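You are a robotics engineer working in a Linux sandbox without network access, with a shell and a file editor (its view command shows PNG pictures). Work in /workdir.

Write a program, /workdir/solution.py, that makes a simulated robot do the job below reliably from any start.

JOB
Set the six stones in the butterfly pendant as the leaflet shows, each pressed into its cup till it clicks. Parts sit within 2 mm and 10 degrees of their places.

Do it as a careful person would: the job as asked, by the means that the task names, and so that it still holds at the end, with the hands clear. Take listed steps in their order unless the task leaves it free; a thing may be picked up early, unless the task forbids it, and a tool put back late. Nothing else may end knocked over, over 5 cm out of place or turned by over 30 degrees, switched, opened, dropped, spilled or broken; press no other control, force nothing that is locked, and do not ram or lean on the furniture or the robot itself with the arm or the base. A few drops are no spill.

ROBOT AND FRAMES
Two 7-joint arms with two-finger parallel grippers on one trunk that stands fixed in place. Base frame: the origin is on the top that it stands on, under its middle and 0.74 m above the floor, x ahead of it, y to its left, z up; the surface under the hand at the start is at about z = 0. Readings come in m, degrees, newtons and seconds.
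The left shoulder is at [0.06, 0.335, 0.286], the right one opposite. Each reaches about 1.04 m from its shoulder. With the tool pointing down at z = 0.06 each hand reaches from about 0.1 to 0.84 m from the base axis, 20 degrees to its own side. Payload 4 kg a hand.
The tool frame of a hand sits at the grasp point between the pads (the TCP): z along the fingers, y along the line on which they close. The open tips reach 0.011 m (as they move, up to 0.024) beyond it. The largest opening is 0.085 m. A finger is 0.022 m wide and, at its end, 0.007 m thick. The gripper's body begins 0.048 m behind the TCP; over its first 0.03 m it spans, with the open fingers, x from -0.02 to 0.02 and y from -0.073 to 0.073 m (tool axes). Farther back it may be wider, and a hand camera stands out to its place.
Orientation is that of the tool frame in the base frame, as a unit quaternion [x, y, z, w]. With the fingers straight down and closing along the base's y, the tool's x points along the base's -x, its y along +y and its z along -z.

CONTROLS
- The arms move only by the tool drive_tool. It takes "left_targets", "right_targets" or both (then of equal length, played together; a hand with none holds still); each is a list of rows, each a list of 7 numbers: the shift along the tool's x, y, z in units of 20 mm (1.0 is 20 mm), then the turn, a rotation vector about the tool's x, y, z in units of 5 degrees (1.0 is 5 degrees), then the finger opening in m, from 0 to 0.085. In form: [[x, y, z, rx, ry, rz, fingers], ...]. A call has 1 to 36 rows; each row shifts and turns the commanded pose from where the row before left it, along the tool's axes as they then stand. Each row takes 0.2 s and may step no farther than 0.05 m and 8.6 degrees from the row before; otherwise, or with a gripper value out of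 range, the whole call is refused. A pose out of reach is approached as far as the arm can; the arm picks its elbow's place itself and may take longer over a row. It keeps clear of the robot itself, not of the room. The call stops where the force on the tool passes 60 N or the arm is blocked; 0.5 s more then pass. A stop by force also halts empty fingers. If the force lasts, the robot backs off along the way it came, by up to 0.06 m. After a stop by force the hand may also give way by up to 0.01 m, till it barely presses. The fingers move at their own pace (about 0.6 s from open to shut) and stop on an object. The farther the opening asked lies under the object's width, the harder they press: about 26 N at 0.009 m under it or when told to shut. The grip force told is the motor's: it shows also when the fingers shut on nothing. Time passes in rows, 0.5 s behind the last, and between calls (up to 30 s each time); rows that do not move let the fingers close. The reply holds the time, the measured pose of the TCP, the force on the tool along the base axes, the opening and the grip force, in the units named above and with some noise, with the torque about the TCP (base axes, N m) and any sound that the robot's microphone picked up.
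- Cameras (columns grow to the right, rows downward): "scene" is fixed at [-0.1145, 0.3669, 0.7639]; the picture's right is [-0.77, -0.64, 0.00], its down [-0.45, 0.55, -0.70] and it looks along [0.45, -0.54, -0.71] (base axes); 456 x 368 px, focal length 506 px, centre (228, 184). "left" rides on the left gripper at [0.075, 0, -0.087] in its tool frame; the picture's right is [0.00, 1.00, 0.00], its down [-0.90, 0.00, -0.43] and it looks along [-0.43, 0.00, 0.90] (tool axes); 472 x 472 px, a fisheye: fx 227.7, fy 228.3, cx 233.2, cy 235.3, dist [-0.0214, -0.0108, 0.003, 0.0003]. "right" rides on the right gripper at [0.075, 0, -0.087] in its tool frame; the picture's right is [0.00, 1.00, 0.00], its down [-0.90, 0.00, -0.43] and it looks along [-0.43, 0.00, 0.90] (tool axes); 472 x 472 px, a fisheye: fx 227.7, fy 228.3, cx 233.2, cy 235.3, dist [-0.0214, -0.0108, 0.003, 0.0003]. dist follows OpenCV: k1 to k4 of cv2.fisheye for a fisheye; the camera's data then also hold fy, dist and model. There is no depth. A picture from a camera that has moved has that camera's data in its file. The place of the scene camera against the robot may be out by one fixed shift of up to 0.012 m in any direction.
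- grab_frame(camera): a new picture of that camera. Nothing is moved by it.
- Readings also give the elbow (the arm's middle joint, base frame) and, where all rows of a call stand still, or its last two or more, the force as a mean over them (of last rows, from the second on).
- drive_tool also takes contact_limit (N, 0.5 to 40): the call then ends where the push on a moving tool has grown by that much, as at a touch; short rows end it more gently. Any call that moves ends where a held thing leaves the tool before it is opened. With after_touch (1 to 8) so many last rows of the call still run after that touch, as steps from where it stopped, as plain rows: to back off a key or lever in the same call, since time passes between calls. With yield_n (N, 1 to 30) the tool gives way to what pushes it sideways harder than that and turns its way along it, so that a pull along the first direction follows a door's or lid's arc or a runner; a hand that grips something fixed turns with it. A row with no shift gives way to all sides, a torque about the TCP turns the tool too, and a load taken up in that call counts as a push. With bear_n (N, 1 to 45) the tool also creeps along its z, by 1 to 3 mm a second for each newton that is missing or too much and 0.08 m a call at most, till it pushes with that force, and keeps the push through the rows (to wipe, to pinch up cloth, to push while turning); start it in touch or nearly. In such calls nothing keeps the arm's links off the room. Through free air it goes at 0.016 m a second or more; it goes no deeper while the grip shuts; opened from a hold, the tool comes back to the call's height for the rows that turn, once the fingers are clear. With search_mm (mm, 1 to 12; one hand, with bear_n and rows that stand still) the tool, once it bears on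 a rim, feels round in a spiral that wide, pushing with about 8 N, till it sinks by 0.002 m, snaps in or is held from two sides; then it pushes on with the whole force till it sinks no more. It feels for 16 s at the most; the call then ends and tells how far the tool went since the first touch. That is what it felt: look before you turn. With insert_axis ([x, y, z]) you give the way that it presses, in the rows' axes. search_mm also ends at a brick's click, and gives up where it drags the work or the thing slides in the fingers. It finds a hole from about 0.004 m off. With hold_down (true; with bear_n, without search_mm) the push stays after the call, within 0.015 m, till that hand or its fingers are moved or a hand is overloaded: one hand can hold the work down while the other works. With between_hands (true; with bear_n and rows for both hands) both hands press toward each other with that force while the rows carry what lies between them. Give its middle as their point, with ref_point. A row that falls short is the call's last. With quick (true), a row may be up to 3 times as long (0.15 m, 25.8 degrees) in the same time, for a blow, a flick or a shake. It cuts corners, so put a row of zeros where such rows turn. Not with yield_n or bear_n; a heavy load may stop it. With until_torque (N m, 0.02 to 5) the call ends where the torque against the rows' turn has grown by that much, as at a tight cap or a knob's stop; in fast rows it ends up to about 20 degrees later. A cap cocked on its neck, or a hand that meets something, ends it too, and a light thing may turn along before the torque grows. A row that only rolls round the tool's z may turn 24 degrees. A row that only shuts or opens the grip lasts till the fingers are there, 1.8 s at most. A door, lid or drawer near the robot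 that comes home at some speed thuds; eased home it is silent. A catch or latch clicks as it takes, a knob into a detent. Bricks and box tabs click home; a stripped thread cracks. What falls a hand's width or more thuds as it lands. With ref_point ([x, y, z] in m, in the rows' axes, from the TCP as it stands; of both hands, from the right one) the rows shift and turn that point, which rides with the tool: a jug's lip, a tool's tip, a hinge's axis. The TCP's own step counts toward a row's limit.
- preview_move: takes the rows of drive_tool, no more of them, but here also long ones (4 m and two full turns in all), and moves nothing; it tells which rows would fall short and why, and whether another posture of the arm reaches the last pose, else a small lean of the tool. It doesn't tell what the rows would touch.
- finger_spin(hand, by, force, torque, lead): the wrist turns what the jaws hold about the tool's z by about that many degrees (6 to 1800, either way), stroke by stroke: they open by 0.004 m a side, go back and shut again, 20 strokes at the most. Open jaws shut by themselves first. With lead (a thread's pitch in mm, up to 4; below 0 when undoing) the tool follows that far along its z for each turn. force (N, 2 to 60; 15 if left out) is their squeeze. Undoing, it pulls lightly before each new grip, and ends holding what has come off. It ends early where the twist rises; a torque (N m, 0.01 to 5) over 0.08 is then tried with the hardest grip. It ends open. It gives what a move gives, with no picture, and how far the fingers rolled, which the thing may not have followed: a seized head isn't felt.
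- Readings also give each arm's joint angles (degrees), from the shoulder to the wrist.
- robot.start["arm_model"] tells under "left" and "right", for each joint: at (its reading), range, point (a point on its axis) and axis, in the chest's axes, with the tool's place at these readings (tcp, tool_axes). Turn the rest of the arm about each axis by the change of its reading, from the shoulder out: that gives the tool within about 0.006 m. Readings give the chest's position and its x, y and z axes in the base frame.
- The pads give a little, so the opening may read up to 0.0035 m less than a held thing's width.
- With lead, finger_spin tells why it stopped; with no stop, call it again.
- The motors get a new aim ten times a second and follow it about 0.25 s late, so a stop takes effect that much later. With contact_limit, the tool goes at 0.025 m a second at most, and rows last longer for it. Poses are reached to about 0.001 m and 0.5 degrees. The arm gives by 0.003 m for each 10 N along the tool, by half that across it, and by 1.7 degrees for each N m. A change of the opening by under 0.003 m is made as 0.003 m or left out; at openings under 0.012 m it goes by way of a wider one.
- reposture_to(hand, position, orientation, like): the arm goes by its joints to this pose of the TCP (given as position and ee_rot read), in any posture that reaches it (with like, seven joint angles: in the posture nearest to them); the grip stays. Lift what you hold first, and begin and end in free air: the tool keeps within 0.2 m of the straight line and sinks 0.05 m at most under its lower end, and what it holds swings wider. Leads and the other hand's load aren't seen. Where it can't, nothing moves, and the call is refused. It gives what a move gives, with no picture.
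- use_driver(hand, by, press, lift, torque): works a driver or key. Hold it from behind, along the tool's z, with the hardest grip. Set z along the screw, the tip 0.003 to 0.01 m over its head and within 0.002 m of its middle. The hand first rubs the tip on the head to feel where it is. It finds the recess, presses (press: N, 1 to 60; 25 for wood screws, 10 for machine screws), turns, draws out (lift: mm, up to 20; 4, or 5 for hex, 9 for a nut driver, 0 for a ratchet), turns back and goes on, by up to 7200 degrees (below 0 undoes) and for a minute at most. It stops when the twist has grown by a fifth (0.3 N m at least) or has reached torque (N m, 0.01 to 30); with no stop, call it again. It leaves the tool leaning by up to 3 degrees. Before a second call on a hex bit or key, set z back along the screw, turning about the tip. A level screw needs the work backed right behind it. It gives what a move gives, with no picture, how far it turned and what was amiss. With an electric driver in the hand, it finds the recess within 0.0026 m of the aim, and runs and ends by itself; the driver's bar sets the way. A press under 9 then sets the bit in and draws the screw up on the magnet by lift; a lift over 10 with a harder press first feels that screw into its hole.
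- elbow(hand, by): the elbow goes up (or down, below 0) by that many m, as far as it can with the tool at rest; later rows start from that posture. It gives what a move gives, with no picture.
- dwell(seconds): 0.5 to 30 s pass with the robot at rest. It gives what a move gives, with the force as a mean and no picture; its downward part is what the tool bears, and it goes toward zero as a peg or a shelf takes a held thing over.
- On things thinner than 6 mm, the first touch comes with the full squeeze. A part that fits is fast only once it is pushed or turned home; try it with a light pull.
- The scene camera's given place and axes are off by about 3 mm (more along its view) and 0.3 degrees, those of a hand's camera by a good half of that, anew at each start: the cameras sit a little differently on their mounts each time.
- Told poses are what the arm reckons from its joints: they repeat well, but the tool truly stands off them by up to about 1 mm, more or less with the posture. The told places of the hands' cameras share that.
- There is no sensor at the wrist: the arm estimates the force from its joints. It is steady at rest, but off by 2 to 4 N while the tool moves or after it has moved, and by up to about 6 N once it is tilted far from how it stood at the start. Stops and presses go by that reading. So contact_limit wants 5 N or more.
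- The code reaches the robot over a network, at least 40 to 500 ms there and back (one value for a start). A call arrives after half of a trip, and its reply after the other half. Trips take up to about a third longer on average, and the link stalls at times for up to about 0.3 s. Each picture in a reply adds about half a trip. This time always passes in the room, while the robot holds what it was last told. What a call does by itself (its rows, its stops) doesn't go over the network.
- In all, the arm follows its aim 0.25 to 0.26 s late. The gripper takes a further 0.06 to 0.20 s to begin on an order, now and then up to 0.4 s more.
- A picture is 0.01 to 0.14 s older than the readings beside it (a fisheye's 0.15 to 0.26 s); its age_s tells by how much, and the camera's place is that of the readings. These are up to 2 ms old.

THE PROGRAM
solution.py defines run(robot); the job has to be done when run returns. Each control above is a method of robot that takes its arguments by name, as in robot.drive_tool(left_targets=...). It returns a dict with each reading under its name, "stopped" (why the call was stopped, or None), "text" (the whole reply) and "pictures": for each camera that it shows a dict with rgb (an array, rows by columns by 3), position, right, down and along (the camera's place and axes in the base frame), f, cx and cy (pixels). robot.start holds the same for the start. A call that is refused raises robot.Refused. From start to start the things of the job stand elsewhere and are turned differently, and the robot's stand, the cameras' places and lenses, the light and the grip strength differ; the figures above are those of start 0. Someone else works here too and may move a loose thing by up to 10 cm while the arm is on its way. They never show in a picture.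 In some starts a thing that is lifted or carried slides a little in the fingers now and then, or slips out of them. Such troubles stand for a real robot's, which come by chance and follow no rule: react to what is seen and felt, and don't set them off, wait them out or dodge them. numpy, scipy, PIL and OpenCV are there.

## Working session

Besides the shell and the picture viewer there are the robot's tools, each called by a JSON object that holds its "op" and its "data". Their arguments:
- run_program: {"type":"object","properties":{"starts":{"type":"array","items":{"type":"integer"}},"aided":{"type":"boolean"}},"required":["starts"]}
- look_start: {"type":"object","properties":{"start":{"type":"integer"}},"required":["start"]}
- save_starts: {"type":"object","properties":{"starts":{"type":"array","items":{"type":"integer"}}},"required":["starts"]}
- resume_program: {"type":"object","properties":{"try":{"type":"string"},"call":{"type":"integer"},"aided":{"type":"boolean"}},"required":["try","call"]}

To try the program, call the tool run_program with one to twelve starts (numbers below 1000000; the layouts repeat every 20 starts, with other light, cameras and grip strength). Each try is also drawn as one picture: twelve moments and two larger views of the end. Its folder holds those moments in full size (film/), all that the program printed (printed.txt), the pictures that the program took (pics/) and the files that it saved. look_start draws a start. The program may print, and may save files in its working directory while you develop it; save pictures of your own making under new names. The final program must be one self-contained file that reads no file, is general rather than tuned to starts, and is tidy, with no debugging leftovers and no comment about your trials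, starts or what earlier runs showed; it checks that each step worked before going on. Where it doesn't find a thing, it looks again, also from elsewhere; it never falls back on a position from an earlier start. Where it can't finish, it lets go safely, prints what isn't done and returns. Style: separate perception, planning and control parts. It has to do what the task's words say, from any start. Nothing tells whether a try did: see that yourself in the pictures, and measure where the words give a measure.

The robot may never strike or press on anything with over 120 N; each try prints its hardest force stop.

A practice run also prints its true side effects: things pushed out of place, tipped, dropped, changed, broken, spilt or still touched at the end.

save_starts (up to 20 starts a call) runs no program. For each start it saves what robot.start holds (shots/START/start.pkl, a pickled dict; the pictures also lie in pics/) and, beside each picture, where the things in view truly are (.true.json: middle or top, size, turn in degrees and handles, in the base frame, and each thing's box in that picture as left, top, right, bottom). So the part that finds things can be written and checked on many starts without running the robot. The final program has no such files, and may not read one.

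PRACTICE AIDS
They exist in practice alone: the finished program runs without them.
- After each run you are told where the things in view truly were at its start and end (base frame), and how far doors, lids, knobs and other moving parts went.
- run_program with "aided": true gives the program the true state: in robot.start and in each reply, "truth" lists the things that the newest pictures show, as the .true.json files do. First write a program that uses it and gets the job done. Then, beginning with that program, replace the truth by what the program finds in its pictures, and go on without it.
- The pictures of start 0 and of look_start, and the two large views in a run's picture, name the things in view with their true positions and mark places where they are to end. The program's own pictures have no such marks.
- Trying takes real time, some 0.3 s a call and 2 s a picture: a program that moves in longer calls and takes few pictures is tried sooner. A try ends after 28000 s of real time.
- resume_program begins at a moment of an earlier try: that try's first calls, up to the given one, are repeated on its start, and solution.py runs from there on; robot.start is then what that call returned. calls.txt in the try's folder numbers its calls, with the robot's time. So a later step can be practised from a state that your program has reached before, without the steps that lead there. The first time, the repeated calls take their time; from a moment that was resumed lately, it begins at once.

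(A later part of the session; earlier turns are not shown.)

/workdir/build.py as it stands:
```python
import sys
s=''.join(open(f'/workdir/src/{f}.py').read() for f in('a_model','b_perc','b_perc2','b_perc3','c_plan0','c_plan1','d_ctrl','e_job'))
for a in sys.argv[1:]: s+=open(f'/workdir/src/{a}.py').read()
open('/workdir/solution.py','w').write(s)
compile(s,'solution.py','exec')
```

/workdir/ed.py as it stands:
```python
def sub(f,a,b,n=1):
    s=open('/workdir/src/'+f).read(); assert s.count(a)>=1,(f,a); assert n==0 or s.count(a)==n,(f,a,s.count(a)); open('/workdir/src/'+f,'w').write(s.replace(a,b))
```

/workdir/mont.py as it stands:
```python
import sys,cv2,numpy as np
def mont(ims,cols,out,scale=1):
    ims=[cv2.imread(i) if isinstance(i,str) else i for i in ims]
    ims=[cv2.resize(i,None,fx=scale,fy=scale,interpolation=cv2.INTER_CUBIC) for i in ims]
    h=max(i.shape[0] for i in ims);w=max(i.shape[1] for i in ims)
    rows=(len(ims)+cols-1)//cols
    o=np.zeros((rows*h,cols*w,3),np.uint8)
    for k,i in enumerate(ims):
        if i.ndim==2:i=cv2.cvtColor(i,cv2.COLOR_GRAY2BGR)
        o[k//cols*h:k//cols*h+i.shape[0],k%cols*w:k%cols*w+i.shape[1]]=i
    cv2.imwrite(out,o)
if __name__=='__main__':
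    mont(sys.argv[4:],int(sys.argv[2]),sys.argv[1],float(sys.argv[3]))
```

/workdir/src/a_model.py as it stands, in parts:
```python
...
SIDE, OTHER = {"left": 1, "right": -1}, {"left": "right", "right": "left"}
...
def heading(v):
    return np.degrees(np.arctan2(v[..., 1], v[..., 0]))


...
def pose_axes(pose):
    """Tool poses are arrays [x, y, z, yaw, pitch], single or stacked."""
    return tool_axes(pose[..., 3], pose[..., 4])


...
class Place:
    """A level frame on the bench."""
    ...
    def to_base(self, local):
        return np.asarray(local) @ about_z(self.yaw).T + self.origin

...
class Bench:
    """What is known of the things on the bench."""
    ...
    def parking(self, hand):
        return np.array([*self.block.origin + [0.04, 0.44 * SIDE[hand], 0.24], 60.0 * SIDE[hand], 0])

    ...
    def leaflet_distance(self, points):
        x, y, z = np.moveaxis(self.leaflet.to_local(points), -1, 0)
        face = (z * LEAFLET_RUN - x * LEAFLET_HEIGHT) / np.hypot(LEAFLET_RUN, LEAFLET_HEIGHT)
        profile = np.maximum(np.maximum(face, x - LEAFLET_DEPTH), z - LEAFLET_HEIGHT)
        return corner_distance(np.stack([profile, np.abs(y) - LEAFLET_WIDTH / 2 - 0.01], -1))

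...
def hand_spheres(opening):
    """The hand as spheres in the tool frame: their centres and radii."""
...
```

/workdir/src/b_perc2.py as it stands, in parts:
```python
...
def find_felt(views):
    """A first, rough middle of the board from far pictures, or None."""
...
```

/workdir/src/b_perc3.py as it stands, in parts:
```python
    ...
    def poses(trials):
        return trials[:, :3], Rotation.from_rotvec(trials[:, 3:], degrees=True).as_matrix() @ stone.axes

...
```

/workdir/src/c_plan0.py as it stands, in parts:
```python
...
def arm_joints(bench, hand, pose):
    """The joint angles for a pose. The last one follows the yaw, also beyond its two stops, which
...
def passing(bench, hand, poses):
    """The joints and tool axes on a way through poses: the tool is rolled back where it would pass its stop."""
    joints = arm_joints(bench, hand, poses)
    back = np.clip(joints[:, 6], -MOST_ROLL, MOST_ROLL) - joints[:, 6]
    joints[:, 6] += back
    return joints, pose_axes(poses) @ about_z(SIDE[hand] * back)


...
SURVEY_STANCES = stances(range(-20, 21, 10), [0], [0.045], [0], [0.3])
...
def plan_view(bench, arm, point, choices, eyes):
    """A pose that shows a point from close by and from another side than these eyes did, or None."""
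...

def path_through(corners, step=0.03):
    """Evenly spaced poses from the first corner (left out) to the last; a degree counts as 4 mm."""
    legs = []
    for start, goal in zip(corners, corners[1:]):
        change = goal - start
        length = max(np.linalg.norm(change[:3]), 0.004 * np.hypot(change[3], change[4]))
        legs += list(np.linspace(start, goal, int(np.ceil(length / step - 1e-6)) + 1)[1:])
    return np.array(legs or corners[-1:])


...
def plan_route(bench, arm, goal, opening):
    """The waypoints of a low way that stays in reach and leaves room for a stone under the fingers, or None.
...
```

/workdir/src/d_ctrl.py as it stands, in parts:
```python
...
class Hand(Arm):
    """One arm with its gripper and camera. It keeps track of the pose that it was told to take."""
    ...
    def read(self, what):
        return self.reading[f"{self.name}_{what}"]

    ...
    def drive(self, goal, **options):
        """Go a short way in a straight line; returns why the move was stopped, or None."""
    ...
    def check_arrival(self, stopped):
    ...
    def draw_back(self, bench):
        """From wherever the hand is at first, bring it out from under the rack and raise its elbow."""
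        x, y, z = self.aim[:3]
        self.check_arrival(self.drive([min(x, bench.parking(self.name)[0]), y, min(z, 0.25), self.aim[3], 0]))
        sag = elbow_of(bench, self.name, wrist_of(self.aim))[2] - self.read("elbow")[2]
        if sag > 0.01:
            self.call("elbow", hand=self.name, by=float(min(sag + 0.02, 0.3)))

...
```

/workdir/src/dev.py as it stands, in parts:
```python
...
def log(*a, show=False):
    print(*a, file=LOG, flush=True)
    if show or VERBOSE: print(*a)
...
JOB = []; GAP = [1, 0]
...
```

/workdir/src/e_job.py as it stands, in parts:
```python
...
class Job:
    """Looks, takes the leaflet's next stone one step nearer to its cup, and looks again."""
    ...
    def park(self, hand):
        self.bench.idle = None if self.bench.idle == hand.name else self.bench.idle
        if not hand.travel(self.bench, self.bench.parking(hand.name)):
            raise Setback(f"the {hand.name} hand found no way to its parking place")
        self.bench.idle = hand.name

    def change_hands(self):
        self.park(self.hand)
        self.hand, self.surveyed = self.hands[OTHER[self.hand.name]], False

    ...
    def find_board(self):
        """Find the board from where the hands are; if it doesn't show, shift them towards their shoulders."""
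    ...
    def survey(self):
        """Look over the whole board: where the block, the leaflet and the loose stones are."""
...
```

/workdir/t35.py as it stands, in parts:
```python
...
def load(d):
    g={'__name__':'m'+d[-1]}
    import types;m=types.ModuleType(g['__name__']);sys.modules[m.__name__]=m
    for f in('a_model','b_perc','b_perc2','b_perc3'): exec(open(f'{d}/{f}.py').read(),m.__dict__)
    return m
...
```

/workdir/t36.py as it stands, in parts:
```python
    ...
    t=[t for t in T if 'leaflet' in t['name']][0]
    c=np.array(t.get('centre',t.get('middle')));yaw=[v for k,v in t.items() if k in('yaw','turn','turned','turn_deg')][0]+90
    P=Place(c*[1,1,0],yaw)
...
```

View /workdir/runs/024_start205/film.png

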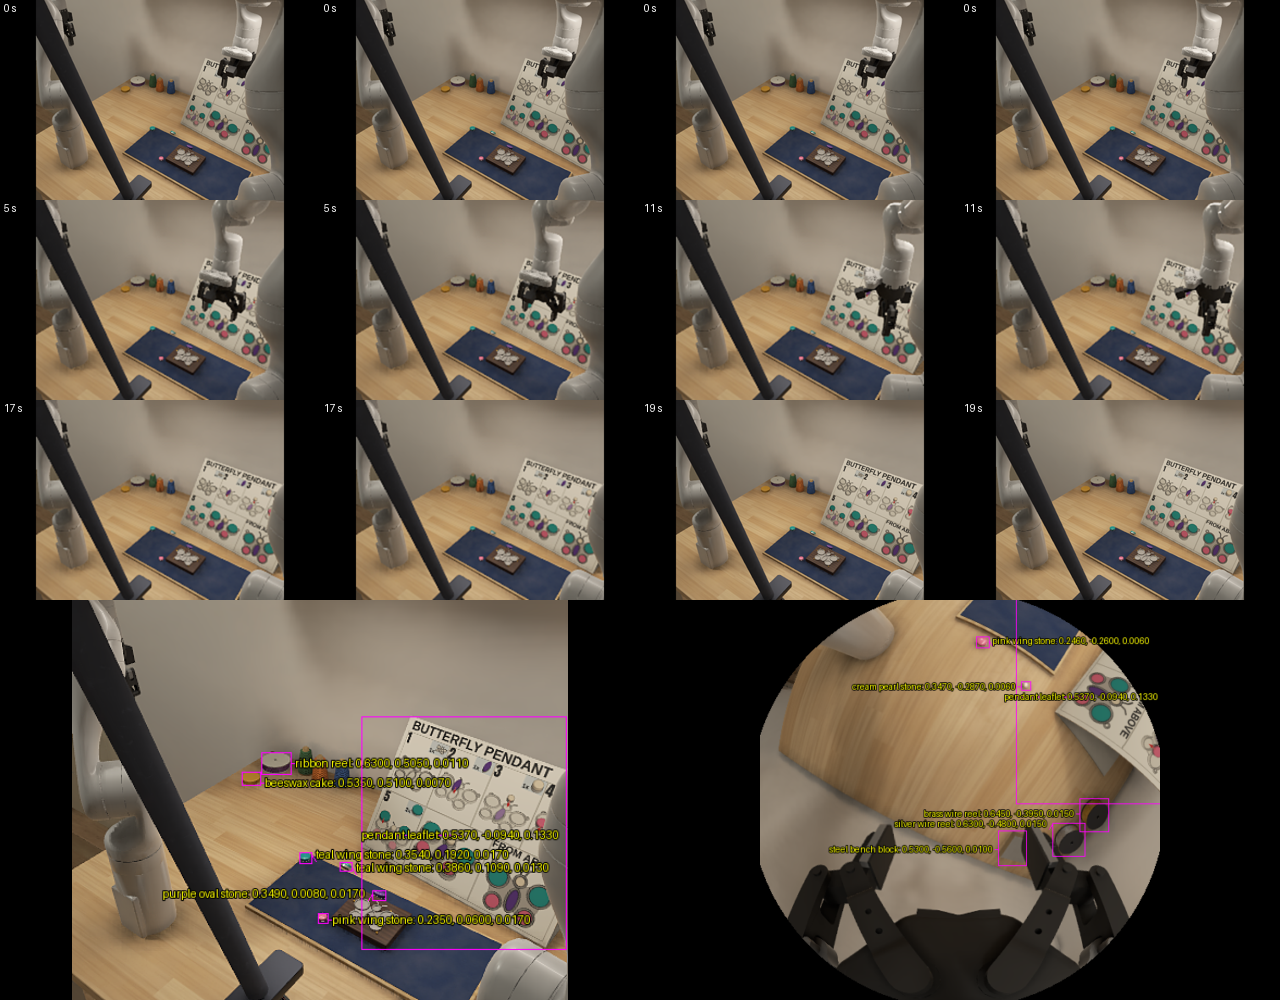

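{"op": "save_starts", "data": {"starts": [300,301,302,303,304,305,306,307,308,309,310,311,312,313,314,315,316,317,318,319]}}

```text
shots/300: start.pkl, pics/000_scene.true.json, pics/000_right.true.json, pics/000_left.true.json
shots/301: start.pkl, pics/000_scene.true.json, pics/000_right.true.json, pics/000_left.true.json
shots/302: start.pkl, pics/000_scene.true.json, pics/000_right.true.json, pics/000_left.true.json
shots/303: start.pkl, pics/000_scene.true.json, pics/000_right.true.json, pics/000_left.true.json
shots/304: start.pkl, pics/000_scene.true.json, pics/000_right.true.json, pics/000_left.true.json
shots/305: start.pkl, pics/000_scene.true.json, pics/000_right.true.json, pics/000_left.true.json
shots/306: start.pkl, pics/000_scene.true.json, pics/000_right.true.json, pics/000_left.true.json
shots/307: start.pkl, pics/000_scene.true.json, pics/000_right.true.json, pics/000_left.true.json
shots/308: start.pkl, pics/000_scene.true.json, pics/000_right.true.json, pics/000_left.true.json
shots/309: start.pkl, pics/000_scene.true.json, pics/000_right.true.json, pics/000_left.true.json
shots/310: start.pkl, pics/000_scene.true.json, pics/000_right.true.json, pics/000_left.true.json
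shots/311: start.pkl, pics/000_scene.true.json, pics/000_right.true.json, pics/000_left.true.json
shots/312: start.pkl, pics/000_scene.true.json, pics/000_right.true.json, pics/000_left.true.json
shots/313: start.pkl, pics/000_scene.true.json, pics/000_right.true.json, pics/000_left.true.json
shots/314: start.pkl, pics/000_scene.true.json, pics/000_right.true.json, pics/000_left.true.json
shots/315: start.pkl, pics/000_scene.true.json, pics/000_right.true.json, pics/000_left.true.json
shots/316: start.pkl, pics/000_scene.true.json, pics/000_right.true.json, pics/000_left.true.json
shots/317: start.pkl, pics/000_scene.true.json, pics/000_right.true.json, pics/000_left.true.json
shots/318: start.pkl, pics/000_scene.true.json, pics/000_right.true.json, pics/000_left.true.json
shots/319: start.pkl, pics/000_scene.true.json, pics/000_right.true.json, pics/000_left.true.json
```

{"op": "save_starts", "data": {"starts": [320,321,322,323,324,325,326,327,328,329,330,331,332,333,334,335,336,337,338,339]}}

```text
shots/320: start.pkl, pics/000_scene.true.json, pics/000_right.true.json, pics/000_left.true.json
shots/321: start.pkl, pics/000_scene.true.json, pics/000_right.true.json, pics/000_left.true.json
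shots/322: start.pkl, pics/000_scene.true.json, pics/000_right.true.json, pics/000_left.true.json
shots/323: start.pkl, pics/000_scene.true.json, pics/000_right.true.json, pics/000_left.true.json
shots/324: start.pkl, pics/000_scene.true.json, pics/000_right.true.json, pics/000_left.true.json
shots/325: start.pkl, pics/000_scene.true.json, pics/000_right.true.json, pics/000_left.true.json
shots/326: start.pkl, pics/000_scene.true.json, pics/000_right.true.json, pics/000_left.true.json
shots/327: start.pkl, pics/000_scene.true.json, pics/000_right.true.json, pics/000_left.true.json
shots/328: start.pkl, pics/000_scene.true.json, pics/000_right.true.json, pics/000_left.true.json
shots/329: start.pkl, pics/000_scene.true.json, pics/000_right.true.json, pics/000_left.true.json
shots/330: start.pkl, pics/000_scene.true.json, pics/000_right.true.json, pics/000_left.true.json
shots/331: start.pkl, pics/000_scene.true.json, pics/000_right.true.json, pics/000_left.true.json
shots/332: start.pkl, pics/000_scene.true.json, pics/000_right.true.json, pics/000_left.true.json
shots/333: start.pkl, pics/000_scene.true.json, pics/000_right.true.json, pics/000_left.true.json
shots/334: start.pkl, pics/000_scene.true.json, pics/000_right.true.json, pics/000_left.true.json
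shots/335: start.pkl, pics/000_scene.true.json, pics/000_right.true.json, pics/000_left.true.json
shots/336: start.pkl, pics/000_scene.true.json, pics/000_right.true.json, pics/000_left.true.json
shots/337: start.pkl, pics/000_scene.true.json, pics/000_right.true.json, pics/000_left.true.json
shots/338: start.pkl, pics/000_scene.true.json, pics/000_right.true.json, pics/000_left.true.json
shots/339: start.pkl, pics/000_scene.true.json, pics/000_right.true.json, pics/000_left.true.json
```

{"op": "save_starts", "data": {"starts": [340,341,342,343,344,345,346,347,348,349,350,351,352,353,354,355,356,357,358,359]}}

```text
shots/340: start.pkl, pics/000_scene.true.json, pics/000_right.true.json, pics/000_left.true.json
shots/341: start.pkl, pics/000_scene.true.json, pics/000_right.true.json, pics/000_left.true.json
shots/342: start.pkl, pics/000_scene.true.json, pics/000_right.true.json, pics/000_left.true.json
shots/343: start.pkl, pics/000_scene.true.json, pics/000_right.true.json, pics/000_left.true.json
shots/344: start.pkl, pics/000_scene.true.json, pics/000_right.true.json, pics/000_left.true.json
shots/345: start.pkl, pics/000_scene.true.json, pics/000_right.true.json, pics/000_left.true.json
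shots/346: start.pkl, pics/000_scene.true.json, pics/000_right.true.json, pics/000_left.true.json
shots/347: start.pkl, pics/000_scene.true.json, pics/000_right.true.json, pics/000_left.true.json
shots/348: start.pkl, pics/000_scene.true.json, pics/000_right.true.json, pics/000_left.true.json
shots/349: start.pkl, pics/000_scene.true.json, pics/000_right.true.json, pics/000_left.true.json
shots/350: start.pkl, pics/000_scene.true.json, pics/000_right.true.json, pics/000_left.true.json
shots/351: start.pkl, pics/000_scene.true.json, pics/000_right.true.json, pics/000_left.true.json
shots/352: start.pkl, pics/000_scene.true.json, pics/000_right.true.json, pics/000_left.true.json
shots/353: start.pkl, pics/000_scene.true.json, pics/000_right.true.json, pics/000_left.true.json
shots/354: start.pkl, pics/000_scene.true.json, pics/000_right.true.json, pics/000_left.true.json
shots/355: start.pkl, pics/000_scene.true.json, pics/000_right.true.json, pics/000_left.true.json
shots/356: start.pkl, pics/000_scene.true.json, pics/000_right.true.json, pics/000_left.true.json
shots/357: start.pkl, pics/000_scene.true.json, pics/000_right.true.json, pics/000_left.true.json
shots/358: start.pkl, pics/000_scene.true.json, pics/000_right.true.json, pics/000_left.true.json
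shots/359: start.pkl, pics/000_scene.true.json, pics/000_right.true.json, pics/000_left.true.json
```

{"op": "save_starts", "data": {"starts": [360,361,362,363,364,365,366,367,368,369,370,371,372,373,374,375,376,377,378,379]}}

```text
shots/360: start.pkl, pics/000_scene.true.json, pics/000_right.true.json, pics/000_left.true.json
shots/361: start.pkl, pics/000_scene.true.json, pics/000_right.true.json, pics/000_left.true.json
shots/362: start.pkl, pics/000_scene.true.json, pics/000_right.true.json, pics/000_left.true.json
shots/363: start.pkl, pics/000_scene.true.json, pics/000_right.true.json, pics/000_left.true.json
shots/364: start.pkl, pics/000_scene.true.json, pics/000_right.true.json, pics/000_left.true.json
shots/365: start.pkl, pics/000_scene.true.json, pics/000_right.true.json, pics/000_left.true.json
shots/366: start.pkl, pics/000_scene.true.json, pics/000_right.true.json, pics/000_left.true.json
shots/367: start.pkl, pics/000_scene.true.json, pics/000_right.true.json, pics/000_left.true.json
shots/368: start.pkl, pics/000_scene.true.json, pics/000_right.true.json, pics/000_left.true.json
shots/369: start.pkl, pics/000_scene.true.json, pics/000_right.true.json, pics/000_left.true.json
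shots/370: start.pkl, pics/000_scene.true.json, pics/000_right.true.json, pics/000_left.true.json
shots/371: start.pkl, pics/000_scene.true.json, pics/000_right.true.json, pics/000_left.true.json
shots/372: start.pkl, pics/000_scene.true.json, pics/000_right.true.json, pics/000_left.true.json
shots/373: start.pkl, pics/000_scene.true.json, pics/000_right.true.json, pics/000_left.true.json
shots/374: start.pkl, pics/000_scene.true.json, pics/000_right.true.json, pics/000_left.true.json
shots/375: start.pkl, pics/000_scene.true.json, pics/000_right.true.json, pics/000_left.true.json
shots/376: start.pkl, pics/000_scene.true.json, pics/000_right.true.json, pics/000_left.true.json
shots/377: start.pkl, pics/000_scene.true.json, pics/000_right.true.json, pics/000_left.true.json
shots/378: start.pkl, pics/000_scene.true.json, pics/000_right.true.json, pics/000_left.true.json
shots/379: start.pkl, pics/000_scene.true.json, pics/000_right.true.json, pics/000_left.true.json
```

```bash
cd /workdir; cat > t37.py <<'E'
from lab import *
import json
def truth(n):
    T={}
    for c in('scene','left','right'):
        J=json.load(open(f'shots/{n}/pics/000_{c}.true.json'));J=J if isinstance(J,list) else J.get('things',J)
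        for t in J: T[t['name']]=t
    return T
NS=sorted(int(d) for d in os.listdir('shots') if d.isdigit())
if __name__=='__main__':
  R=[]
  for n in NS:
    s=pickle.load(open(f'shots/{n}/start.pkl','rb'));T=truth(n)
    b=np.array(T['blue project board']['centre']) if 'blue project board' in T else np.full(3,np.nan)
    for h in SIDE:
        p=np.array(s[h+'_position']);a=Rotation.from_quat(s[h+'_ee_rot']).as_matrix();e=np.array(s[h+'_elbow'])
        R.append([n,SIDE[h],p[0],p[0]-b[0],p[1]*SIDE[h],(p[1]-b[1])*SIDE[h],p[2],heading(a[:,1])-90,np.degrees(np.arccos(-a[2,2])),e[0]-b[0],(e[1]-b[1])*SIDE[h],e[2],*s[h+'_joint angles']])
  R=np.array(R)
  np.set_printoptions(precision=2)
  print('n side x dx y dy z yaw tilt ex ey ez j')
  for q in (0,5,25,50,75,95,100): print(q,np.nanpercentile(R[:,2:],q,axis=0))
  print(R[(R[:,5]>.45)|(R[:,5]<-.1)|(np.abs(R[:,7])>3)|(R[:,6]<.2)|(R[:,2]<.25)][:,[0,1,2,3,4,5,6,7,9,10,11]])
  print(np.isnan(R[:,3]).sum(),len(R))
E
python3 t37.py
```

```text
n side x dx y dy z yaw tilt ex ey ez j
0 [   0.16   -0.07   -0.06    0.01    0.24   -0.34    0.     -0.28   -0.01    0.54 -129.8   -49.5  -105.2    69.    -49.    -85.3  -168.2 ]
5 [   0.3     0.01   -0.02    0.05    0.24   -0.11    0.     -0.25    0.09    0.56  -84.69  -40.09  -85.4    80.36  -35.98   65.01 -140.37]
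25 [  0.36   0.04   0.09   0.12   0.24   0.     0.    -0.19   0.28   0.65 -20.15   6.12 -39.7   88.52   0.78  68.47 131.  ]
50 [  0.4    0.13   0.16   0.17   0.27   0.     0.    -0.1    0.33   0.67  13.95  21.   -22.3   93.45   5.7   73.7  137.4 ]
75 [  0.45   0.16   0.28   0.24   0.31   0.11   0.11  -0.04   0.39   0.69  36.12  27.02  -0.95  99.72  15.4   84.03 142.43]
95 [  0.49   0.21   0.45   0.39   0.37   0.11   0.16   0.02   0.5    0.71  84.98  48.45  67.03 109.58  46.85  96.49 153.29]
100 [  0.55   0.32   0.66   0.61   0.37   0.34   0.47   0.16   0.56   0.71 137.2   53.5  117.5  123.4  148.8  101.4  168.2 ]
[[310.     1.     0.23   0.     0.3    0.21   0.3    0.11  -0.22   0.43   0.66]
 [330.     1.     0.16  -0.07   0.66   0.57   0.32   0.    -0.17   0.29   0.7 ]
 [350.     1.     0.24   0.01   0.29   0.2    0.34   0.11  -0.25   0.38   0.68]
 [364.     1.     0.44   0.11   0.57   0.49   0.28   0.    -0.11   0.28   0.67]
 [365.     1.     0.27  -0.01   0.6    0.61   0.31   0.23  -0.21   0.39   0.71]
 [377.     1.     0.49   0.21   0.5    0.46   0.24   0.     0.     0.25   0.64]
 [378.     1.     0.28   0.     0.59   0.6    0.33   0.    -0.22   0.39   0.7 ]]
0 212/workdir/t37.py:17: RuntimeWarning: invalid value encountered in arccos
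  R.append([n,SIDE[h],p[0],p[0]-b[0],p[1]*SIDE[h],(p[1]-b[1])*SIDE[h],p[2],heading(a[:,1])-90,np.degrees(np.arccos(-a[2,2])),e[0]-b[0],(e[1]-b[1])*SIDE[h],e[2],*s[h+'_joint angles']])
```

```bash
cd /workdir; cat > t38.py <<'E'
from t37 import *
exec(open('src/d_ctrl.py').read())
class R0: pass
out=[]
for n in NS:
    s=pickle.load(open(f'shots/{n}/start.pkl','rb'));T=truth(n);r=R0();r.start=s
    H={h:Hand(r,h) for h in SIDE}
    mid=find_felt(sv(n));b=np.array(T['blue project board']['centre'])*[1,1,0]
    if mid is None: print(n,'no felt');mid=b;
    t=T['pendant leaflet'];yaw=[v for k,v in t.items() if k in('yaw','turn','turned','turn_deg')][0]+90
    true=Bench(Place(b+[.005,0,0],0),Place(Place(np.array(t['centre'])*[1,1,0],yaw).to_base([-.1,0,0]),yaw))
    bench=Bench(Place(mid,0.0),Place(mid+[.13,0,0],0.0))
    def gap(poses,axes=None):
        c,rad=hand_spheres(.085);P=poses[:,None,:3]+c@np.swapaxes(pose_axes(poses) if axes is None else axes,-1,-2)
        return (true.leaflet_distance(P)-rad).min(),P,rad
    row=[n,np.linalg.norm(mid-b)];G=[];S=[];msg=[]
    def sep(P,rad,o):
        _,Q,_=gap(o.aim[None]);return (np.linalg.norm(P[:,:,None]-Q[0][None,None],axis=-1)-rad[:,None]-rad).min()
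    g0=min(gap(h.aim[None])[0] for h in H.values())
    for h in H.values():
        goal=plan_opening(bench,h);g,P,rad=gap(path_through([h.aim,goal],.02));G.append(g);S.append(sep(P,rad,H[OTHER[h.name]]));h.aim=goal
    def go(h,goal):
        rt=plan_route(bench,h,goal,.085)
        if rt is None: msg.append('noroute '+h.name);return False
        p=path_through([h.aim,*rt],.03);g,P,rad=gap(p,passing(bench,h.name,p)[1]);G.append(g);S.append(sep(P,rad,H[OTHER[h.name]]));h.aim=rt[-1];return True
    go(H['left'],bench.parking('left'));bench.idle='left';h=H['right']
    for side in(-1,1):
        v=plan_view(bench,h,bench.block.origin+[0,.13*side,0],SURVEY_STANCES,[])
        if v is None: msg.append('noview')
        else: go(h,v)
    out.append(row+[g0,min(G[:2]),min(G[2:]),min(S[:2]),min(S[2:])])
    if msg or min(G)<.012 or min(S)<.03 or row[1]>.05: print(np.round(out[-1],3),msg)
out=np.array(out);print(len(out),out.min(0),out.max(0))
E
cat > /tmp/e.py <<'E'
from ed import sub
sub('c_plan0.py','def path_through(','''def plan_opening(bench, arm):
    """The pose over the board's middle line, in the working space, to which a hand goes first."""
    x, y, z = arm.aim[:3]
    aside = np.clip(y, *sorted(bench.parking(hand)[1] for hand in SIDE))
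    return np.array([bench.parking(arm.name)[0], aside, min(z, 0.25), arm.aim[3], 0])


def path_through(''')
sub('d_ctrl.py','''        x, y, z = self.aim[:3]
        self.check_arrival(self.drive([min(x, bench.parking(self.name)[0]), y, min(z, 0.25), self.aim[3], 0]))
''','''        self.check_arrival(self.drive(plan_opening(bench, self)))
''')
E
python3 - </tmp/e.py; time python3 t38.py
```

```text
106 [ 0.      0.     -0.0012  0.016   0.1157  0.0796  0.07  ] [60015.         0.0079     0.262      0.1996     0.1882     0.4024     0.1521]
real	0m13.014s
user	0m11.720s
sys	0m1.477s
```

```bash
cd /workdir; cat > t39.py <<'E'
from t37 import *
exec(open('src/d_ctrl.py').read())
class R0: pass
R=[]
for n in NS:
    s=pickle.load(open(f'shots/{n}/start.pkl','rb'));T=truth(n);r=R0();r.start=s
    b=np.array(T['blue project board']['centre'])*[1,1,0];bench=Bench(Place(b,0.0),Place(b+[.13,0,0],0.0))
    for h in SIDE:
        H=Hand(r,h);j=np.array(s[h+'_joint angles']);m=arm_joints(bench,h,H.aim)
        R.append((np.abs(j-m).max(),n,h,np.round(H.aim[:3]-b,2).tolist(),round(H.aim[3]),j.round().astype(int).tolist(),m.round().astype(int).tolist(),np.round(s[h+'_elbow']-b,2).tolist()))
for x in sorted(R,key=lambda x:-x[0])[:30]: print(round(x[0]),*x[1:])
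E
python3 t39.py; cat src/x1.py | head -12
```

```text
165 352 left [0.25, 0.16, 0.27] 0 [54, 39, 56, 71, 149, -85, -3] [37, 33, 19, 70, -10, 79, 161] [-0.06, 0.18, 0.61]
130 315 right [0.24, -0.35, 0.3] 0 [118, -49, 80, 91, 49, 96, 144] [-12, 16, 0, 90, 0, 74, 192] [-0.01, -0.54, 0.57]
130 339 left [0.2, 0.37, 0.3] 0 [119, -45, 86, 90, 45, 92, 147] [-11, 17, 0, 89, 0, 74, 190] [-0.07, 0.55, 0.59]
130 338 left [0.17, 0.32, 0.27] 360 [-126, -43, -84, 96, -43, 90, -136] [4, 14, 0, 98, 0, 69, -184] [-0.06, 0.1, 0.59]
129 361 left [0.2, 0.29, 0.27] 360 [-128, -49, -74, 99, -47, 96, -124] [0, 11, 0, 101, 0, 68, -180] [0.02, 0.04, 0.56]
126 332 right [0.14, -0.28, 0.27] -360 [-128, -45, -77, 102, -43, 90, -124] [-3, 9, 0, 103, 0, 67, -177] [-0.04, -0.02, 0.58]
126 373 left [0.21, 0.23, 0.24] 0 [128, -50, 82, 105, 49, 86, 126] [2, 14, 0, 103, 0, 63, 178] [0.03, 0.49, 0.56]
125 315 left [0.23, 0.05, 0.27] 0 [9, 54, -81, 69, 53, 95, 104] [64, 37, 44, 71, -25, 82, 158] [0.16, 0.35, 0.54]
124 60015 right [0.17, -0.3, 0.28] -360 [-129, -44, -74, 102, -42, 92, -120] [-6, 7, 0, 103, 0, 70, -174] [0.01, -0.03, 0.59]
123 333 left [0.19, 0.25, 0.27] 0 [121, -48, 76, 103, 46, 91, 129] [-2, 10, 0, 102, 0, 68, 182] [-0.0, 0.5, 0.57]
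122 13 left [0.17, 0.28, 0.27] 360 [-128, -38, -80, 104, -38, 85, -125] [-6, 7, 0, 106, 0, 67, -174] [-0.01, 0.03, 0.61]
121 353 left [0.18, 0.27, 0.29] 0 [117, -46, 73, 103, 44, 92, 132] [-4, 8, 0, 102, 0, 71, 184] [-0.02, 0.51, 0.58]
121 314 right [0.04, -0.2, 0.33] -360 [-109, -42, -65, 98, -38, 100, -136] [11, 2, 0, 100, 0, 78, -191] [-0.19, 0.01, 0.6]
120 363 right [0.12, -0.21, 0.29] 0 [137, -40, 80, 102, 40, 87, 117] [18, 9, 0, 101, 0, 71, 162] [-0.02, -0.49, 0.61]
119 14 right [0.04, -0.21, 0.35] -360 [-109, -40, -64, 96, -36, 101, -137] [11, 1, 0, 98, 0, 82, -190] [-0.19, -0.0, 0.6]
119 344 left [0.05, 0.31, 0.31] 360 [-130, -39, -70, 102, -36, 93, -118] [-11, 3, 0, 103, 0, 74, -169] [-0.11, 0.03, 0.61]
117 324 left [0.04, 0.31, 0.33] 360 [53, 41, 118, 103, -36, 97, -114] [-12, 2, 0, 101, 0, 77, -168] [-0.09, 0.03, 0.6]
113 311 left [0.05, 0.23, 0.34] 360 [-100, -21, -85, 97, -21, 85, -163] [12, 2, 0, 98, 0, 79, -192] [-0.25, 0.14, 0.68]
108 334 right [0.03, -0.22, 0.37] 0 [118, -34, 66, 97, 31, 97, 129] [9, -1, 0, 96, 0, 85, 171] [-0.16, -0.46, 0.64]
107 375 right [0.2, -0.39, 0.27] -360 [34, 51, 107, 100, -49, 97, -105] [-19, 14, 0, 98, 0, 68, -161] [0.11, -0.09, 0.55]
105 323 right [0.16, -0.3, 0.3] 0 [-46, 52, -105, 94, 50, 99, 123] [3, 12, 0, 95, 0, 73, 177] [-0.0, -0.56, 0.55]
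105 10 left [0.16, 0.41, 0.29] 0 [-77, 50, -105, 98, 48, 96, 152] [-26, 9, 0, 99, 0, 72, 206] [-0.11, 0.56, 0.56]
104 355 right [0.22, -0.37, 0.28] -360 [36, 49, 104, 96, -47, 96, -112] [-16, 15, 0, 95, 0, 70, -165] [0.1, -0.08, 0.56]
103 307 right [0.18, -0.18, 0.3] 0 [-42, 51, -103, 91, 50, 99, 123] [5, 13, 0, 93, 0, 74, 175] [0.01, -0.44, 0.55]
101 1020 right [0.14, -0.17, 0.29] 0 [-28, 50, -101, 95, 48, 95, 107] [22, 12, 0, 96, 0, 71, 158] [0.05, -0.47, 0.56]
101 7 right [0.18, -0.17, 0.29] 0 [-40, 51, -101, 90, 51, 98, 122] [7, 15, 0, 92, 0, 74, 173] [0.02, -0.43, 0.56]
100 340 right [0.19, -0.27, 0.29] 0 [-39, 52, -100, 91, 51, 97, 122] [7, 15, 0, 93, 0, 72, 173] [0.02, -0.53, 0.55]
99 308 left [0.08, 0.27, 0.27] 0 [-59, 44, -98, 103, 43, 86, 134] [-4, 9, 0, 104, 0, 67, 184] [-0.13, 0.5, 0.59]
98 8 left [0.08, 0.27, 0.28] 0 [-59, 43, -98, 102, 43, 87, 135] [-4, 9, 0, 103, 0, 68, 184] [-0.13, 0.49, 0.6]
98 4087 left [0.26, 0.21, 0.24] 0 [-4, 50, -70, 72, 46, 87, 121] [42, 35, 28, 73, -16, 75, 166] [0.1, 0.48, 0.56]

def joints_down(hand, pose):
    span = wrist_of(pose) - shoulder(hand); span[1] += 0.005 * SIDE[hand]
    L = np.linalg.norm(span)
    j4 = 180 - np.degrees(np.arccos((UPPER_ARM**2 + FOREARM**2 - L**2) / (2*UPPER_ARM*FOREARM)))
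    j2 = np.degrees(np.arccos(span[2]/L) - np.arccos((UPPER_ARM**2 + L**2 - FOREARM**2) / (2*UPPER_ARM*L)))
    return [float(v) for v in (-SIDE[hand]*heading(span), j2, 0, j4, 0, 180-j2-j4, 180 - roll_from_stop(hand, pose))]
def run(robot):
    j = Job(robot); JOB.append(j); j.find_board(); j.park(j.hands['left'])
    h = j.hand; B = j.bench.block.origin
    def rp(h, pose):
        pose = unwound(h.name, np.array(pose, float)); like = joints_down(h.name, pose); t0 = h.reading['t']
```

```bash
cd /workdir; cat > src/x6.py <<'E'

def run(robot):
    j = Job(robot); JOB.append(j)
    def J(): return [np.round(j.hand.reading[h + '_joint angles']).astype(int).tolist() for h in SIDE]
    try:
        j.find_board(); j.park(j.hands['left']); j.survey(); log('R', J(), show=True)
        j.change_hands(); j.survey(); log('L', J(), show=True)
    except Setback as e: log('SETBACK', e, J(), show=True)
    log(f'gap {GAP[0]:.3f}@{GAP[1]:.0f}', show=True)
E
python3 build.py dev x6
```

```text
(no output)
```

{"op": "run_program", "data": {"starts": [352,315,330,205,375], "aided": true}}

```text
start 352: the program ran to its end; ended at 155 s after 73 calls; force stops 0; side effects: none; picture: runs/029_start352/film.png
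truly, at the start (base frame, m): purple oval stone middle [0.284, -0.169, 0.017], turned -170.0 degrees; cream pearl stone middle [0.206, 0.012, 0.017], turned 120.0 degrees; teal wing stone middle [0.386, -0.064, 0.013], turned -103.0 degrees; teal wing stone middle [0.309, 0.01, 0.017], turned -60.0 degrees; pink wing stone middle [0.211, -0.063, 0.017], turned -32.0 degrees; pink wing stone middle [0.242, -0.253, 0.017], turned -43.0 degrees; pendant leaflet middle [0.535, -0.085, 0.133], turned -87.0 degrees; blue thread cone middle [0.657, 0.255, 0.038], turned 90.0 degrees; orange thread cone middle [0.64, 0.313, 0.038], turned 90.0 degrees; butterfly pendant middle [0.286, -0.065, 0.03], turned -90.0 degrees; green thread cone middle [0.655, 0.37, 0.038], turned 90.0 degrees; blue project board middle [0.28, -0.065, 0.016], turned -90.0 degrees
truly, at the end (base frame, m): purple oval stone middle [0.284, -0.169, 0.017], turned -170.0 degrees; cream pearl stone middle [0.206, 0.012, 0.017], turned 120.0 degrees; teal wing stone middle [0.386, -0.064, 0.013], turned -103.0 degrees; teal wing stone middle [0.309, 0.01, 0.017], turned -60.0 degrees; pink wing stone middle [0.211, -0.063, 0.017], turned -32.0 degrees; pink wing stone middle [0.242, -0.253, 0.017], turned -43.0 degrees; butterfly pendant middle [0.286, -0.065, 0.03], turned -90.0 degrees; blue project board middle [0.28, -0.065, 0.016], turned -90.0 degrees; pendant leaflet middle [0.535, -0.085, 0.133], turned -87.0 degrees; steel bench block middle [0.53, -0.61, 0.01], turned 98.0 degrees; silver wire reel middle [0.63, -0.53, 0.015], turned 90.0 degrees; brass wire reel middle [0.645, -0.445, 0.015], turned 90.0 degrees; copper wire reel middle [0.64, -0.615, 0.015], turned 90.0 degrees
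R [[-2, -1, 9, 121, 0, 60, 131], [54, 29, 1, 116, -1, 35, -143]]
L [[64, 38, 0, 96, 0, 45, -139], [-33, 6, 1, 114, 0, 60, 154]]
gap 0.161@132

start 315: the program ran to its end; ended at 6 s after 6 calls; force stops 0; side effects: none; picture: runs/029_start315/film.png
truly, at the start (base frame, m): purple oval stone middle [0.316, -0.103, 0.017], turned 147.0 degrees; cream pearl stone middle [0.155, -0.078, 0.017], turned -90.0 degrees; teal wing stone middle [0.289, -0.267, 0.017], turned -159.0 degrees; teal wing stone middle [0.254, 0.108, 0.017], turned 46.0 degrees; pink wing stone middle [0.121, 0.046, 0.01], turned -135.0 degrees; pink wing stone middle [0.153, -0.27, 0.017], turned -175.0 degrees; pendant leaflet middle [0.476, -0.041, 0.133], turned -83.0 degrees; brass wire reel middle [0.595, -0.445, 0.015], turned 90.0 degrees; silver wire reel middle [0.58, -0.53, 0.015], turned 90.0 degrees; butterfly pendant middle [0.236, -0.065, 0.03], turned -90.0 degrees; steel bench block middle [0.48, -0.61, 0.01], turned 98.0 degrees; blue project board middle [0.23, -0.065, 0.016], turned -90.0 degrees; copper wire reel middle [0.59, -0.615, 0.015], turned 90.0 degrees
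truly, at the end (base frame, m): purple oval stone middle [0.316, -0.103, 0.017], turned 147.0 degrees; cream pearl stone middle [0.155, -0.078, 0.017], turned -90.0 degrees; teal wing stone middle [0.289, -0.267, 0.017], turned -159.0 degrees; teal wing stone middle [0.254, 0.108, 0.017], turned 46.0 degrees; pink wing stone middle [0.121, 0.046, 0.01], turned -135.0 degrees; pink wing stone middle [0.153, -0.27, 0.017], turned -175.0 degrees; pendant leaflet middle [0.476, -0.041, 0.133], turned -83.0 degrees; butterfly pendant middle [0.236, -0.065, 0.03], turned -90.0 degrees; blue project board middle [0.23, -0.065, 0.016], turned -90.0 degrees; brass wire reel middle [0.595, -0.445, 0.015], turned 90.0 degrees; silver wire reel middle [0.58, -0.53, 0.015], turned 90.0 degrees; steel bench block middle [0.48, -0.61, 0.01], turned 98.0 degrees; copper wire reel middle [0.59, -0.615, 0.015], turned 90.0 degrees
TOUCHED 6.4 the left forearm leant on something, up to 80 N
SETBACK the left hand didn't arrive (stopped in row 7 (left hand): the arm was blocked (forearm on something outside); the commanded pose is now the measured one) [[9, 54, -81, 69, 53, 95, 104], [118, -49, 80, 91, 49, 96, 144]]
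gap 1.000@0

start 330: the program ran to its end; ended at 123 s after 69 calls; force stops 0; side effects: none; picture: runs/029_start330/film.png
truly, at the start (base frame, m): purple oval stone middle [0.272, 0.168, 0.017], turned -79.0 degrees; cream pearl stone middle [0.164, 0.108, 0.017], turned 62.0 degrees; teal wing stone middle [0.319, 0.098, 0.017], turned -67.0 degrees; teal wing stone middle [0.228, 0.215, 0.017], turned -177.0 degrees; pink wing stone middle [0.134, 0.214, 0.017], turned -109.0 degrees; pink wing stone middle [0.058, -0.143, 0.006], turned -166.0 degrees; pendant leaflet middle [0.476, 0.113, 0.133], turned -92.0 degrees; butterfly pendant middle [0.236, 0.085, 0.03], turned -90.0 degrees; blue project board middle [0.23, 0.085, 0.016], turned -90.0 degrees; brass wire reel middle [0.595, -0.295, 0.015], turned 90.0 degrees; beeswax cake middle [0.485, 0.61, 0.007], turned 90.0 degrees
truly, at the end (base frame, m): purple oval stone middle [0.272, 0.168, 0.017], turned -79.0 degrees; cream pearl stone middle [0.164, 0.108, 0.017], turned 62.0 degrees; teal wing stone middle [0.319, 0.098, 0.017], turned -67.0 degrees; teal wing stone middle [0.228, 0.215, 0.017], turned -177.0 degrees; pink wing stone middle [0.134, 0.214, 0.017], turned -109.0 degrees; pink wing stone middle [0.058, -0.143, 0.006], turned -166.0 degrees; butterfly pendant middle [0.236, 0.085, 0.03], turned -90.0 degrees; blue project board middle [0.23, 0.085, 0.016], turned -90.0 degrees; pendant leaflet middle [0.476, 0.113, 0.133], turned -92.0 degrees; steel bench block middle [0.48, -0.46, 0.01], turned 98.0 degrees; silver wire reel middle [0.58, -0.38, 0.015], turned 90.0 degrees; brass wire reel middle [0.595, -0.295, 0.015], turned 90.0 degrees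; copper wire reel middle [0.59, -0.465, 0.015], turned 90.0 degrees
R [[-44, 2, -2, 118, 0, 60, 162], [65, 31, -2, 112, 2, 37, 7]]
L [[60, 25, 2, 124, -2, 31, -147], [-7, -8, 0, 127, 0, 61, 127]]
gap 0.131@38

start 205: the program ran to its end; ended at 122 s after 66 calls; force stops 0; side effects: none; picture: runs/029_start205/film.png
truly, at the start (base frame, m): purple oval stone middle [0.349, 0.008, 0.017], turned 2.0 degrees; cream pearl stone middle [0.347, -0.287, 0.006], turned 75.0 degrees; teal wing stone middle [0.386, 0.109, 0.013], turned 115.0 degrees; teal wing stone middle [0.354, 0.192, 0.017], turned -80.0 degrees; pink wing stone middle [0.235, 0.06, 0.017], turned -117.0 degrees; pink wing stone middle [0.246, -0.26, 0.006], turned 76.0 degrees; pendant leaflet middle [0.537, -0.094, 0.133], turned -97.0 degrees; butterfly pendant middle [0.286, -0.015, 0.03], turned -90.0 degrees; blue project board middle [0.28, -0.015, 0.016], turned -90.0 degrees; beeswax cake middle [0.535, 0.51, 0.007], turned 90.0 degrees; ribbon reel middle [0.63, 0.505, 0.011], turned 90.0 degrees
truly, at the end (base frame, m): purple oval stone middle [0.349, 0.008, 0.017], turned 2.0 degrees; cream pearl stone middle [0.347, -0.287, 0.006], turned 75.0 degrees; teal wing stone middle [0.386, 0.109, 0.013], turned 115.0 degrees; teal wing stone middle [0.354, 0.192, 0.017], turned -80.0 degrees; pink wing stone middle [0.235, 0.06, 0.017], turned -117.0 degrees; pink wing stone middle [0.246, -0.26, 0.006], turned 76.0 degrees; butterfly pendant middle [0.286, -0.015, 0.03], turned -90.0 degrees; blue project board middle [0.28, -0.015, 0.016], turned -90.0 degrees; pendant leaflet middle [0.537, -0.094, 0.133], turned -97.0 degrees; steel bench block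 middle [0.53, -0.56, 0.01], turned 98.0 degrees; silver wire reel middle [0.63, -0.48, 0.015], turned 90.0 degrees; brass wire reel middle [0.645, -0.395, 0.015], turned 90.0 degrees; copper wire reel middle [0.64, -0.565, 0.015], turned 90.0 degrees
R [[-17, 0, 3, 120, 0, 60, 140], [51, 26, -2, 123, 2, 31, 21]]
L [[62, 35, 3, 103, -2, 42, -148], [-22, 3, 4, 117, 0, 60, 146]]
gap 0.161@49

start 375: the program ran to its end; ended at 177 s after 78 calls; force stops 0; side effects: none; picture: runs/029_start375/film.png
truly, at the start (base frame, m): purple oval stone middle [0.316, -0.103, 0.017], turned 147.0 degrees; cream pearl stone middle [0.155, -0.078, 0.017], turned -90.0 degrees; teal wing stone middle [0.289, -0.267, 0.017], turned -159.0 degrees; teal wing stone middle [0.254, 0.108, 0.017], turned 46.0 degrees; pink wing stone middle [0.121, 0.046, 0.01], turned -135.0 degrees; pink wing stone middle [0.153, -0.27, 0.017], turned -175.0 degrees; pendant leaflet middle [0.476, -0.041, 0.133], turned -83.0 degrees; butterfly pendant middle [0.236, -0.065, 0.03], turned -90.0 degrees; blue project board middle [0.23, -0.065, 0.016], turned -90.0 degrees; brass wire reel middle [0.595, -0.445, 0.015], turned 90.0 degrees; silver wire reel middle [0.58, -0.53, 0.015], turned 90.0 degrees; steel bench block middle [0.48, -0.61, 0.01], turned 98.0 degrees; copper wire reel middle [0.59, -0.615, 0.015], turned 90.0 degrees; orange thread cone middle [0.59, 0.313, 0.038], turned 90.0 degrees
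truly, at the end (base frame, m): purple oval stone middle [0.316, -0.103, 0.017], turned 147.0 degrees; cream pearl stone middle [0.155, -0.078, 0.017], turned -90.0 degrees; teal wing stone middle [0.289, -0.267, 0.017], turned -159.0 degrees; teal wing stone middle [0.254, 0.108, 0.017], turned 46.0 degrees; pink wing stone middle [0.121, 0.046, 0.01], turned -135.0 degrees; pink wing stone middle [0.153, -0.27, 0.017], turned -175.0 degrees; butterfly pendant middle [0.236, -0.065, 0.03], turned -90.0 degrees; blue project board middle [0.23, -0.065, 0.016], turned -90.0 degrees; pendant leaflet middle [0.476, -0.041, 0.133], turned -83.0 degrees; steel bench block middle [0.48, -0.61, 0.01], turned 98.0 degrees; silver wire reel middle [0.58, -0.53, 0.015], turned 90.0 degrees; brass wire reel middle [0.595, -0.445, 0.015], turned 90.0 degrees; copper wire reel middle [0.59, -0.615, 0.015], turned 90.0 degrees
R [[-10, -8, 2, 127, 0, 61, 131], [63, 26, 1, 123, -1, 31, -135]]
L [[71, 37, 2, 100, -1, 44, -144], [-30, 0, 9, 120, 0, 60, 159]]
gap 0.134@67
```

```bash
cd /workdir; grep "^  t" runs/029_start315/log.txt | cut -c1-150; echo; grep "^  t" runs/029_start352/log.txt | head -7| cut -c1-150; echo;  grep "^  t" runs/029_start375/log.txt | head -5| cut -c1-150; python3 -c "
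import pickle;s=pickle.load(open('shots/315/start.pkl','rb'));print([j['range'] for j in s['arm_model']['left']['joints']] if 'joints' in s['arm_model']['left'] else s['arm_model']['left'])"
```

```text
  t6 drive l p[313.2, -14.1, 249.2] w85.3 g0 F[1.5, -1.1, -0.6] j[8, 49, -88, 92, 48, 87, 81] e[0.37, 0.3, 0.57] the left forearm leant on something, 

  t6 drive l p[319.1, 94.4, 249.2] w85.2 g0 F[0.3, -2.8, 1.0] j[96, 15, 67, 109, 165, -65, -23] e[0.06, 0.21, 0.69]
  t8 elbow l p[320.2, 94.7, 249.5] w85.2 g0 F[-0.1, -2.0, 0.5] j[85, 12, 52, 108, 169, -64, -29] e[0.08, 0.24, 0.7] left hand out of reach, approached
  t10 drive r p[319.9, -225.6, 249.8] w85.2 g0 F[-0.5, 0.5, 0.5] j[62, -1, 41, 119, 1, 62, 158] e[0.06, -0.33, 0.71]
  t23 repos l p[320.0, 95.3, 250.3] w85.2 g0 F[0.7, 0.5, -0.2] j[42, 9, 0, 107, 0, 63, 78] e[0.12, 0.29, 0.7]
  t25 repos l p[320.1, 170.9, 247.5] w85.2 g0 F[0.5, -2.1, 0.3] j[34, 4, 4, 115, 0, 62, 90] e[0.09, 0.32, 0.71]
  t27 repos l p[320.0, 230.9, 245.6] w85.2 g0 F[0.4, -1.9, -0.1] j[28, 0, 8, 119, 0, 61, 100] e[0.06, 0.33, 0.71]
  t28 repos l p[319.8, 282.5, 243.7] w85.2 g0 F[0.4, -0.9, -0.5] j[23, -2, 13, 121, 0, 61, 110] e[0.05, 0.34, 0.71]

  t6 drive l p[270.2, 36.3, 239.6] w85.1 g0 F[0.8, 0.7, 0.7] j[36, 13, -22, 106, 6, 62, 120] e[0.14, 0.28, 0.7]
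  t9 drive r p[268.9, -457.0, 250.1] w85.1 g0 F[0.1, -1.2, 0.4] j[42, 43, 124, 124, -34, 85, -86] e[0.28, -0.14, 0.59]
  t12 elbow r p[269.6, -456.7, 250.0] w85.1 g0 F[-0.6, -0.6, -0.4] j[93, 9, 136, 123, -7, 64, -133] e[0.07, -0.26, 0.7] right hand out of reach, appro
  t16 repos l p[270.2, 36.7, 240.5] w85.1 g0 F[1.5, 1.9, 1.1] j[52, 12, -2, 107, 0, 62, 65] e[0.12, 0.27, 0.7]
  t18 repos l p[269.8, 127.9, 240.0] w85.1 g0 F[1.0, 0.5, 1.2] j[44, 2, 0, 117, 0, 60, 77] e[0.08, 0.32, 0.71]
{'at': [8.86, 53.49, -80.76, 68.98, 52.67, 95.33, 103.55], 'range': [[-175.0, 175.0], [-126.0, 126.0], [-175.0, 175.0], [2.0, 145.0], [-175.0, 175.0], [-117.0, 117.0], [-175.0, 175.0]], 'point': [[0.06, 0.33, -0.1283], [0.0608, 0.3353, 0.0], [0.2289, 0.3156, 0.1252], [0.3921, 0.2891, 0.2554], [0.4364, 0.0868, 0.2798], [0.4607, -0.0158, 0.2897], [0.4601, -0.016, 0.1222]], 'axis': [[0.0, 0.0, -1.0], [0.154, 0.9881, 0.0], [0.7942, -0.1238, 0.5949], [0.6049, 0.0683, -0.7933], [0.2311, -0.9685, 0.0929], [0.9727, 0.2319, -0.0027], [-0.0026, -0.0007, -1.0]], 'slides': [False, False, False, False, False, False, False], 'tcp': [0.4598, -0.0161, -0.0198], 'tool_axes': [[-1.0, 0.0025, 0.0026], [0.0025, 1.0, -0.0007], [-0.0026, -0.0007, -1.0]]}
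```

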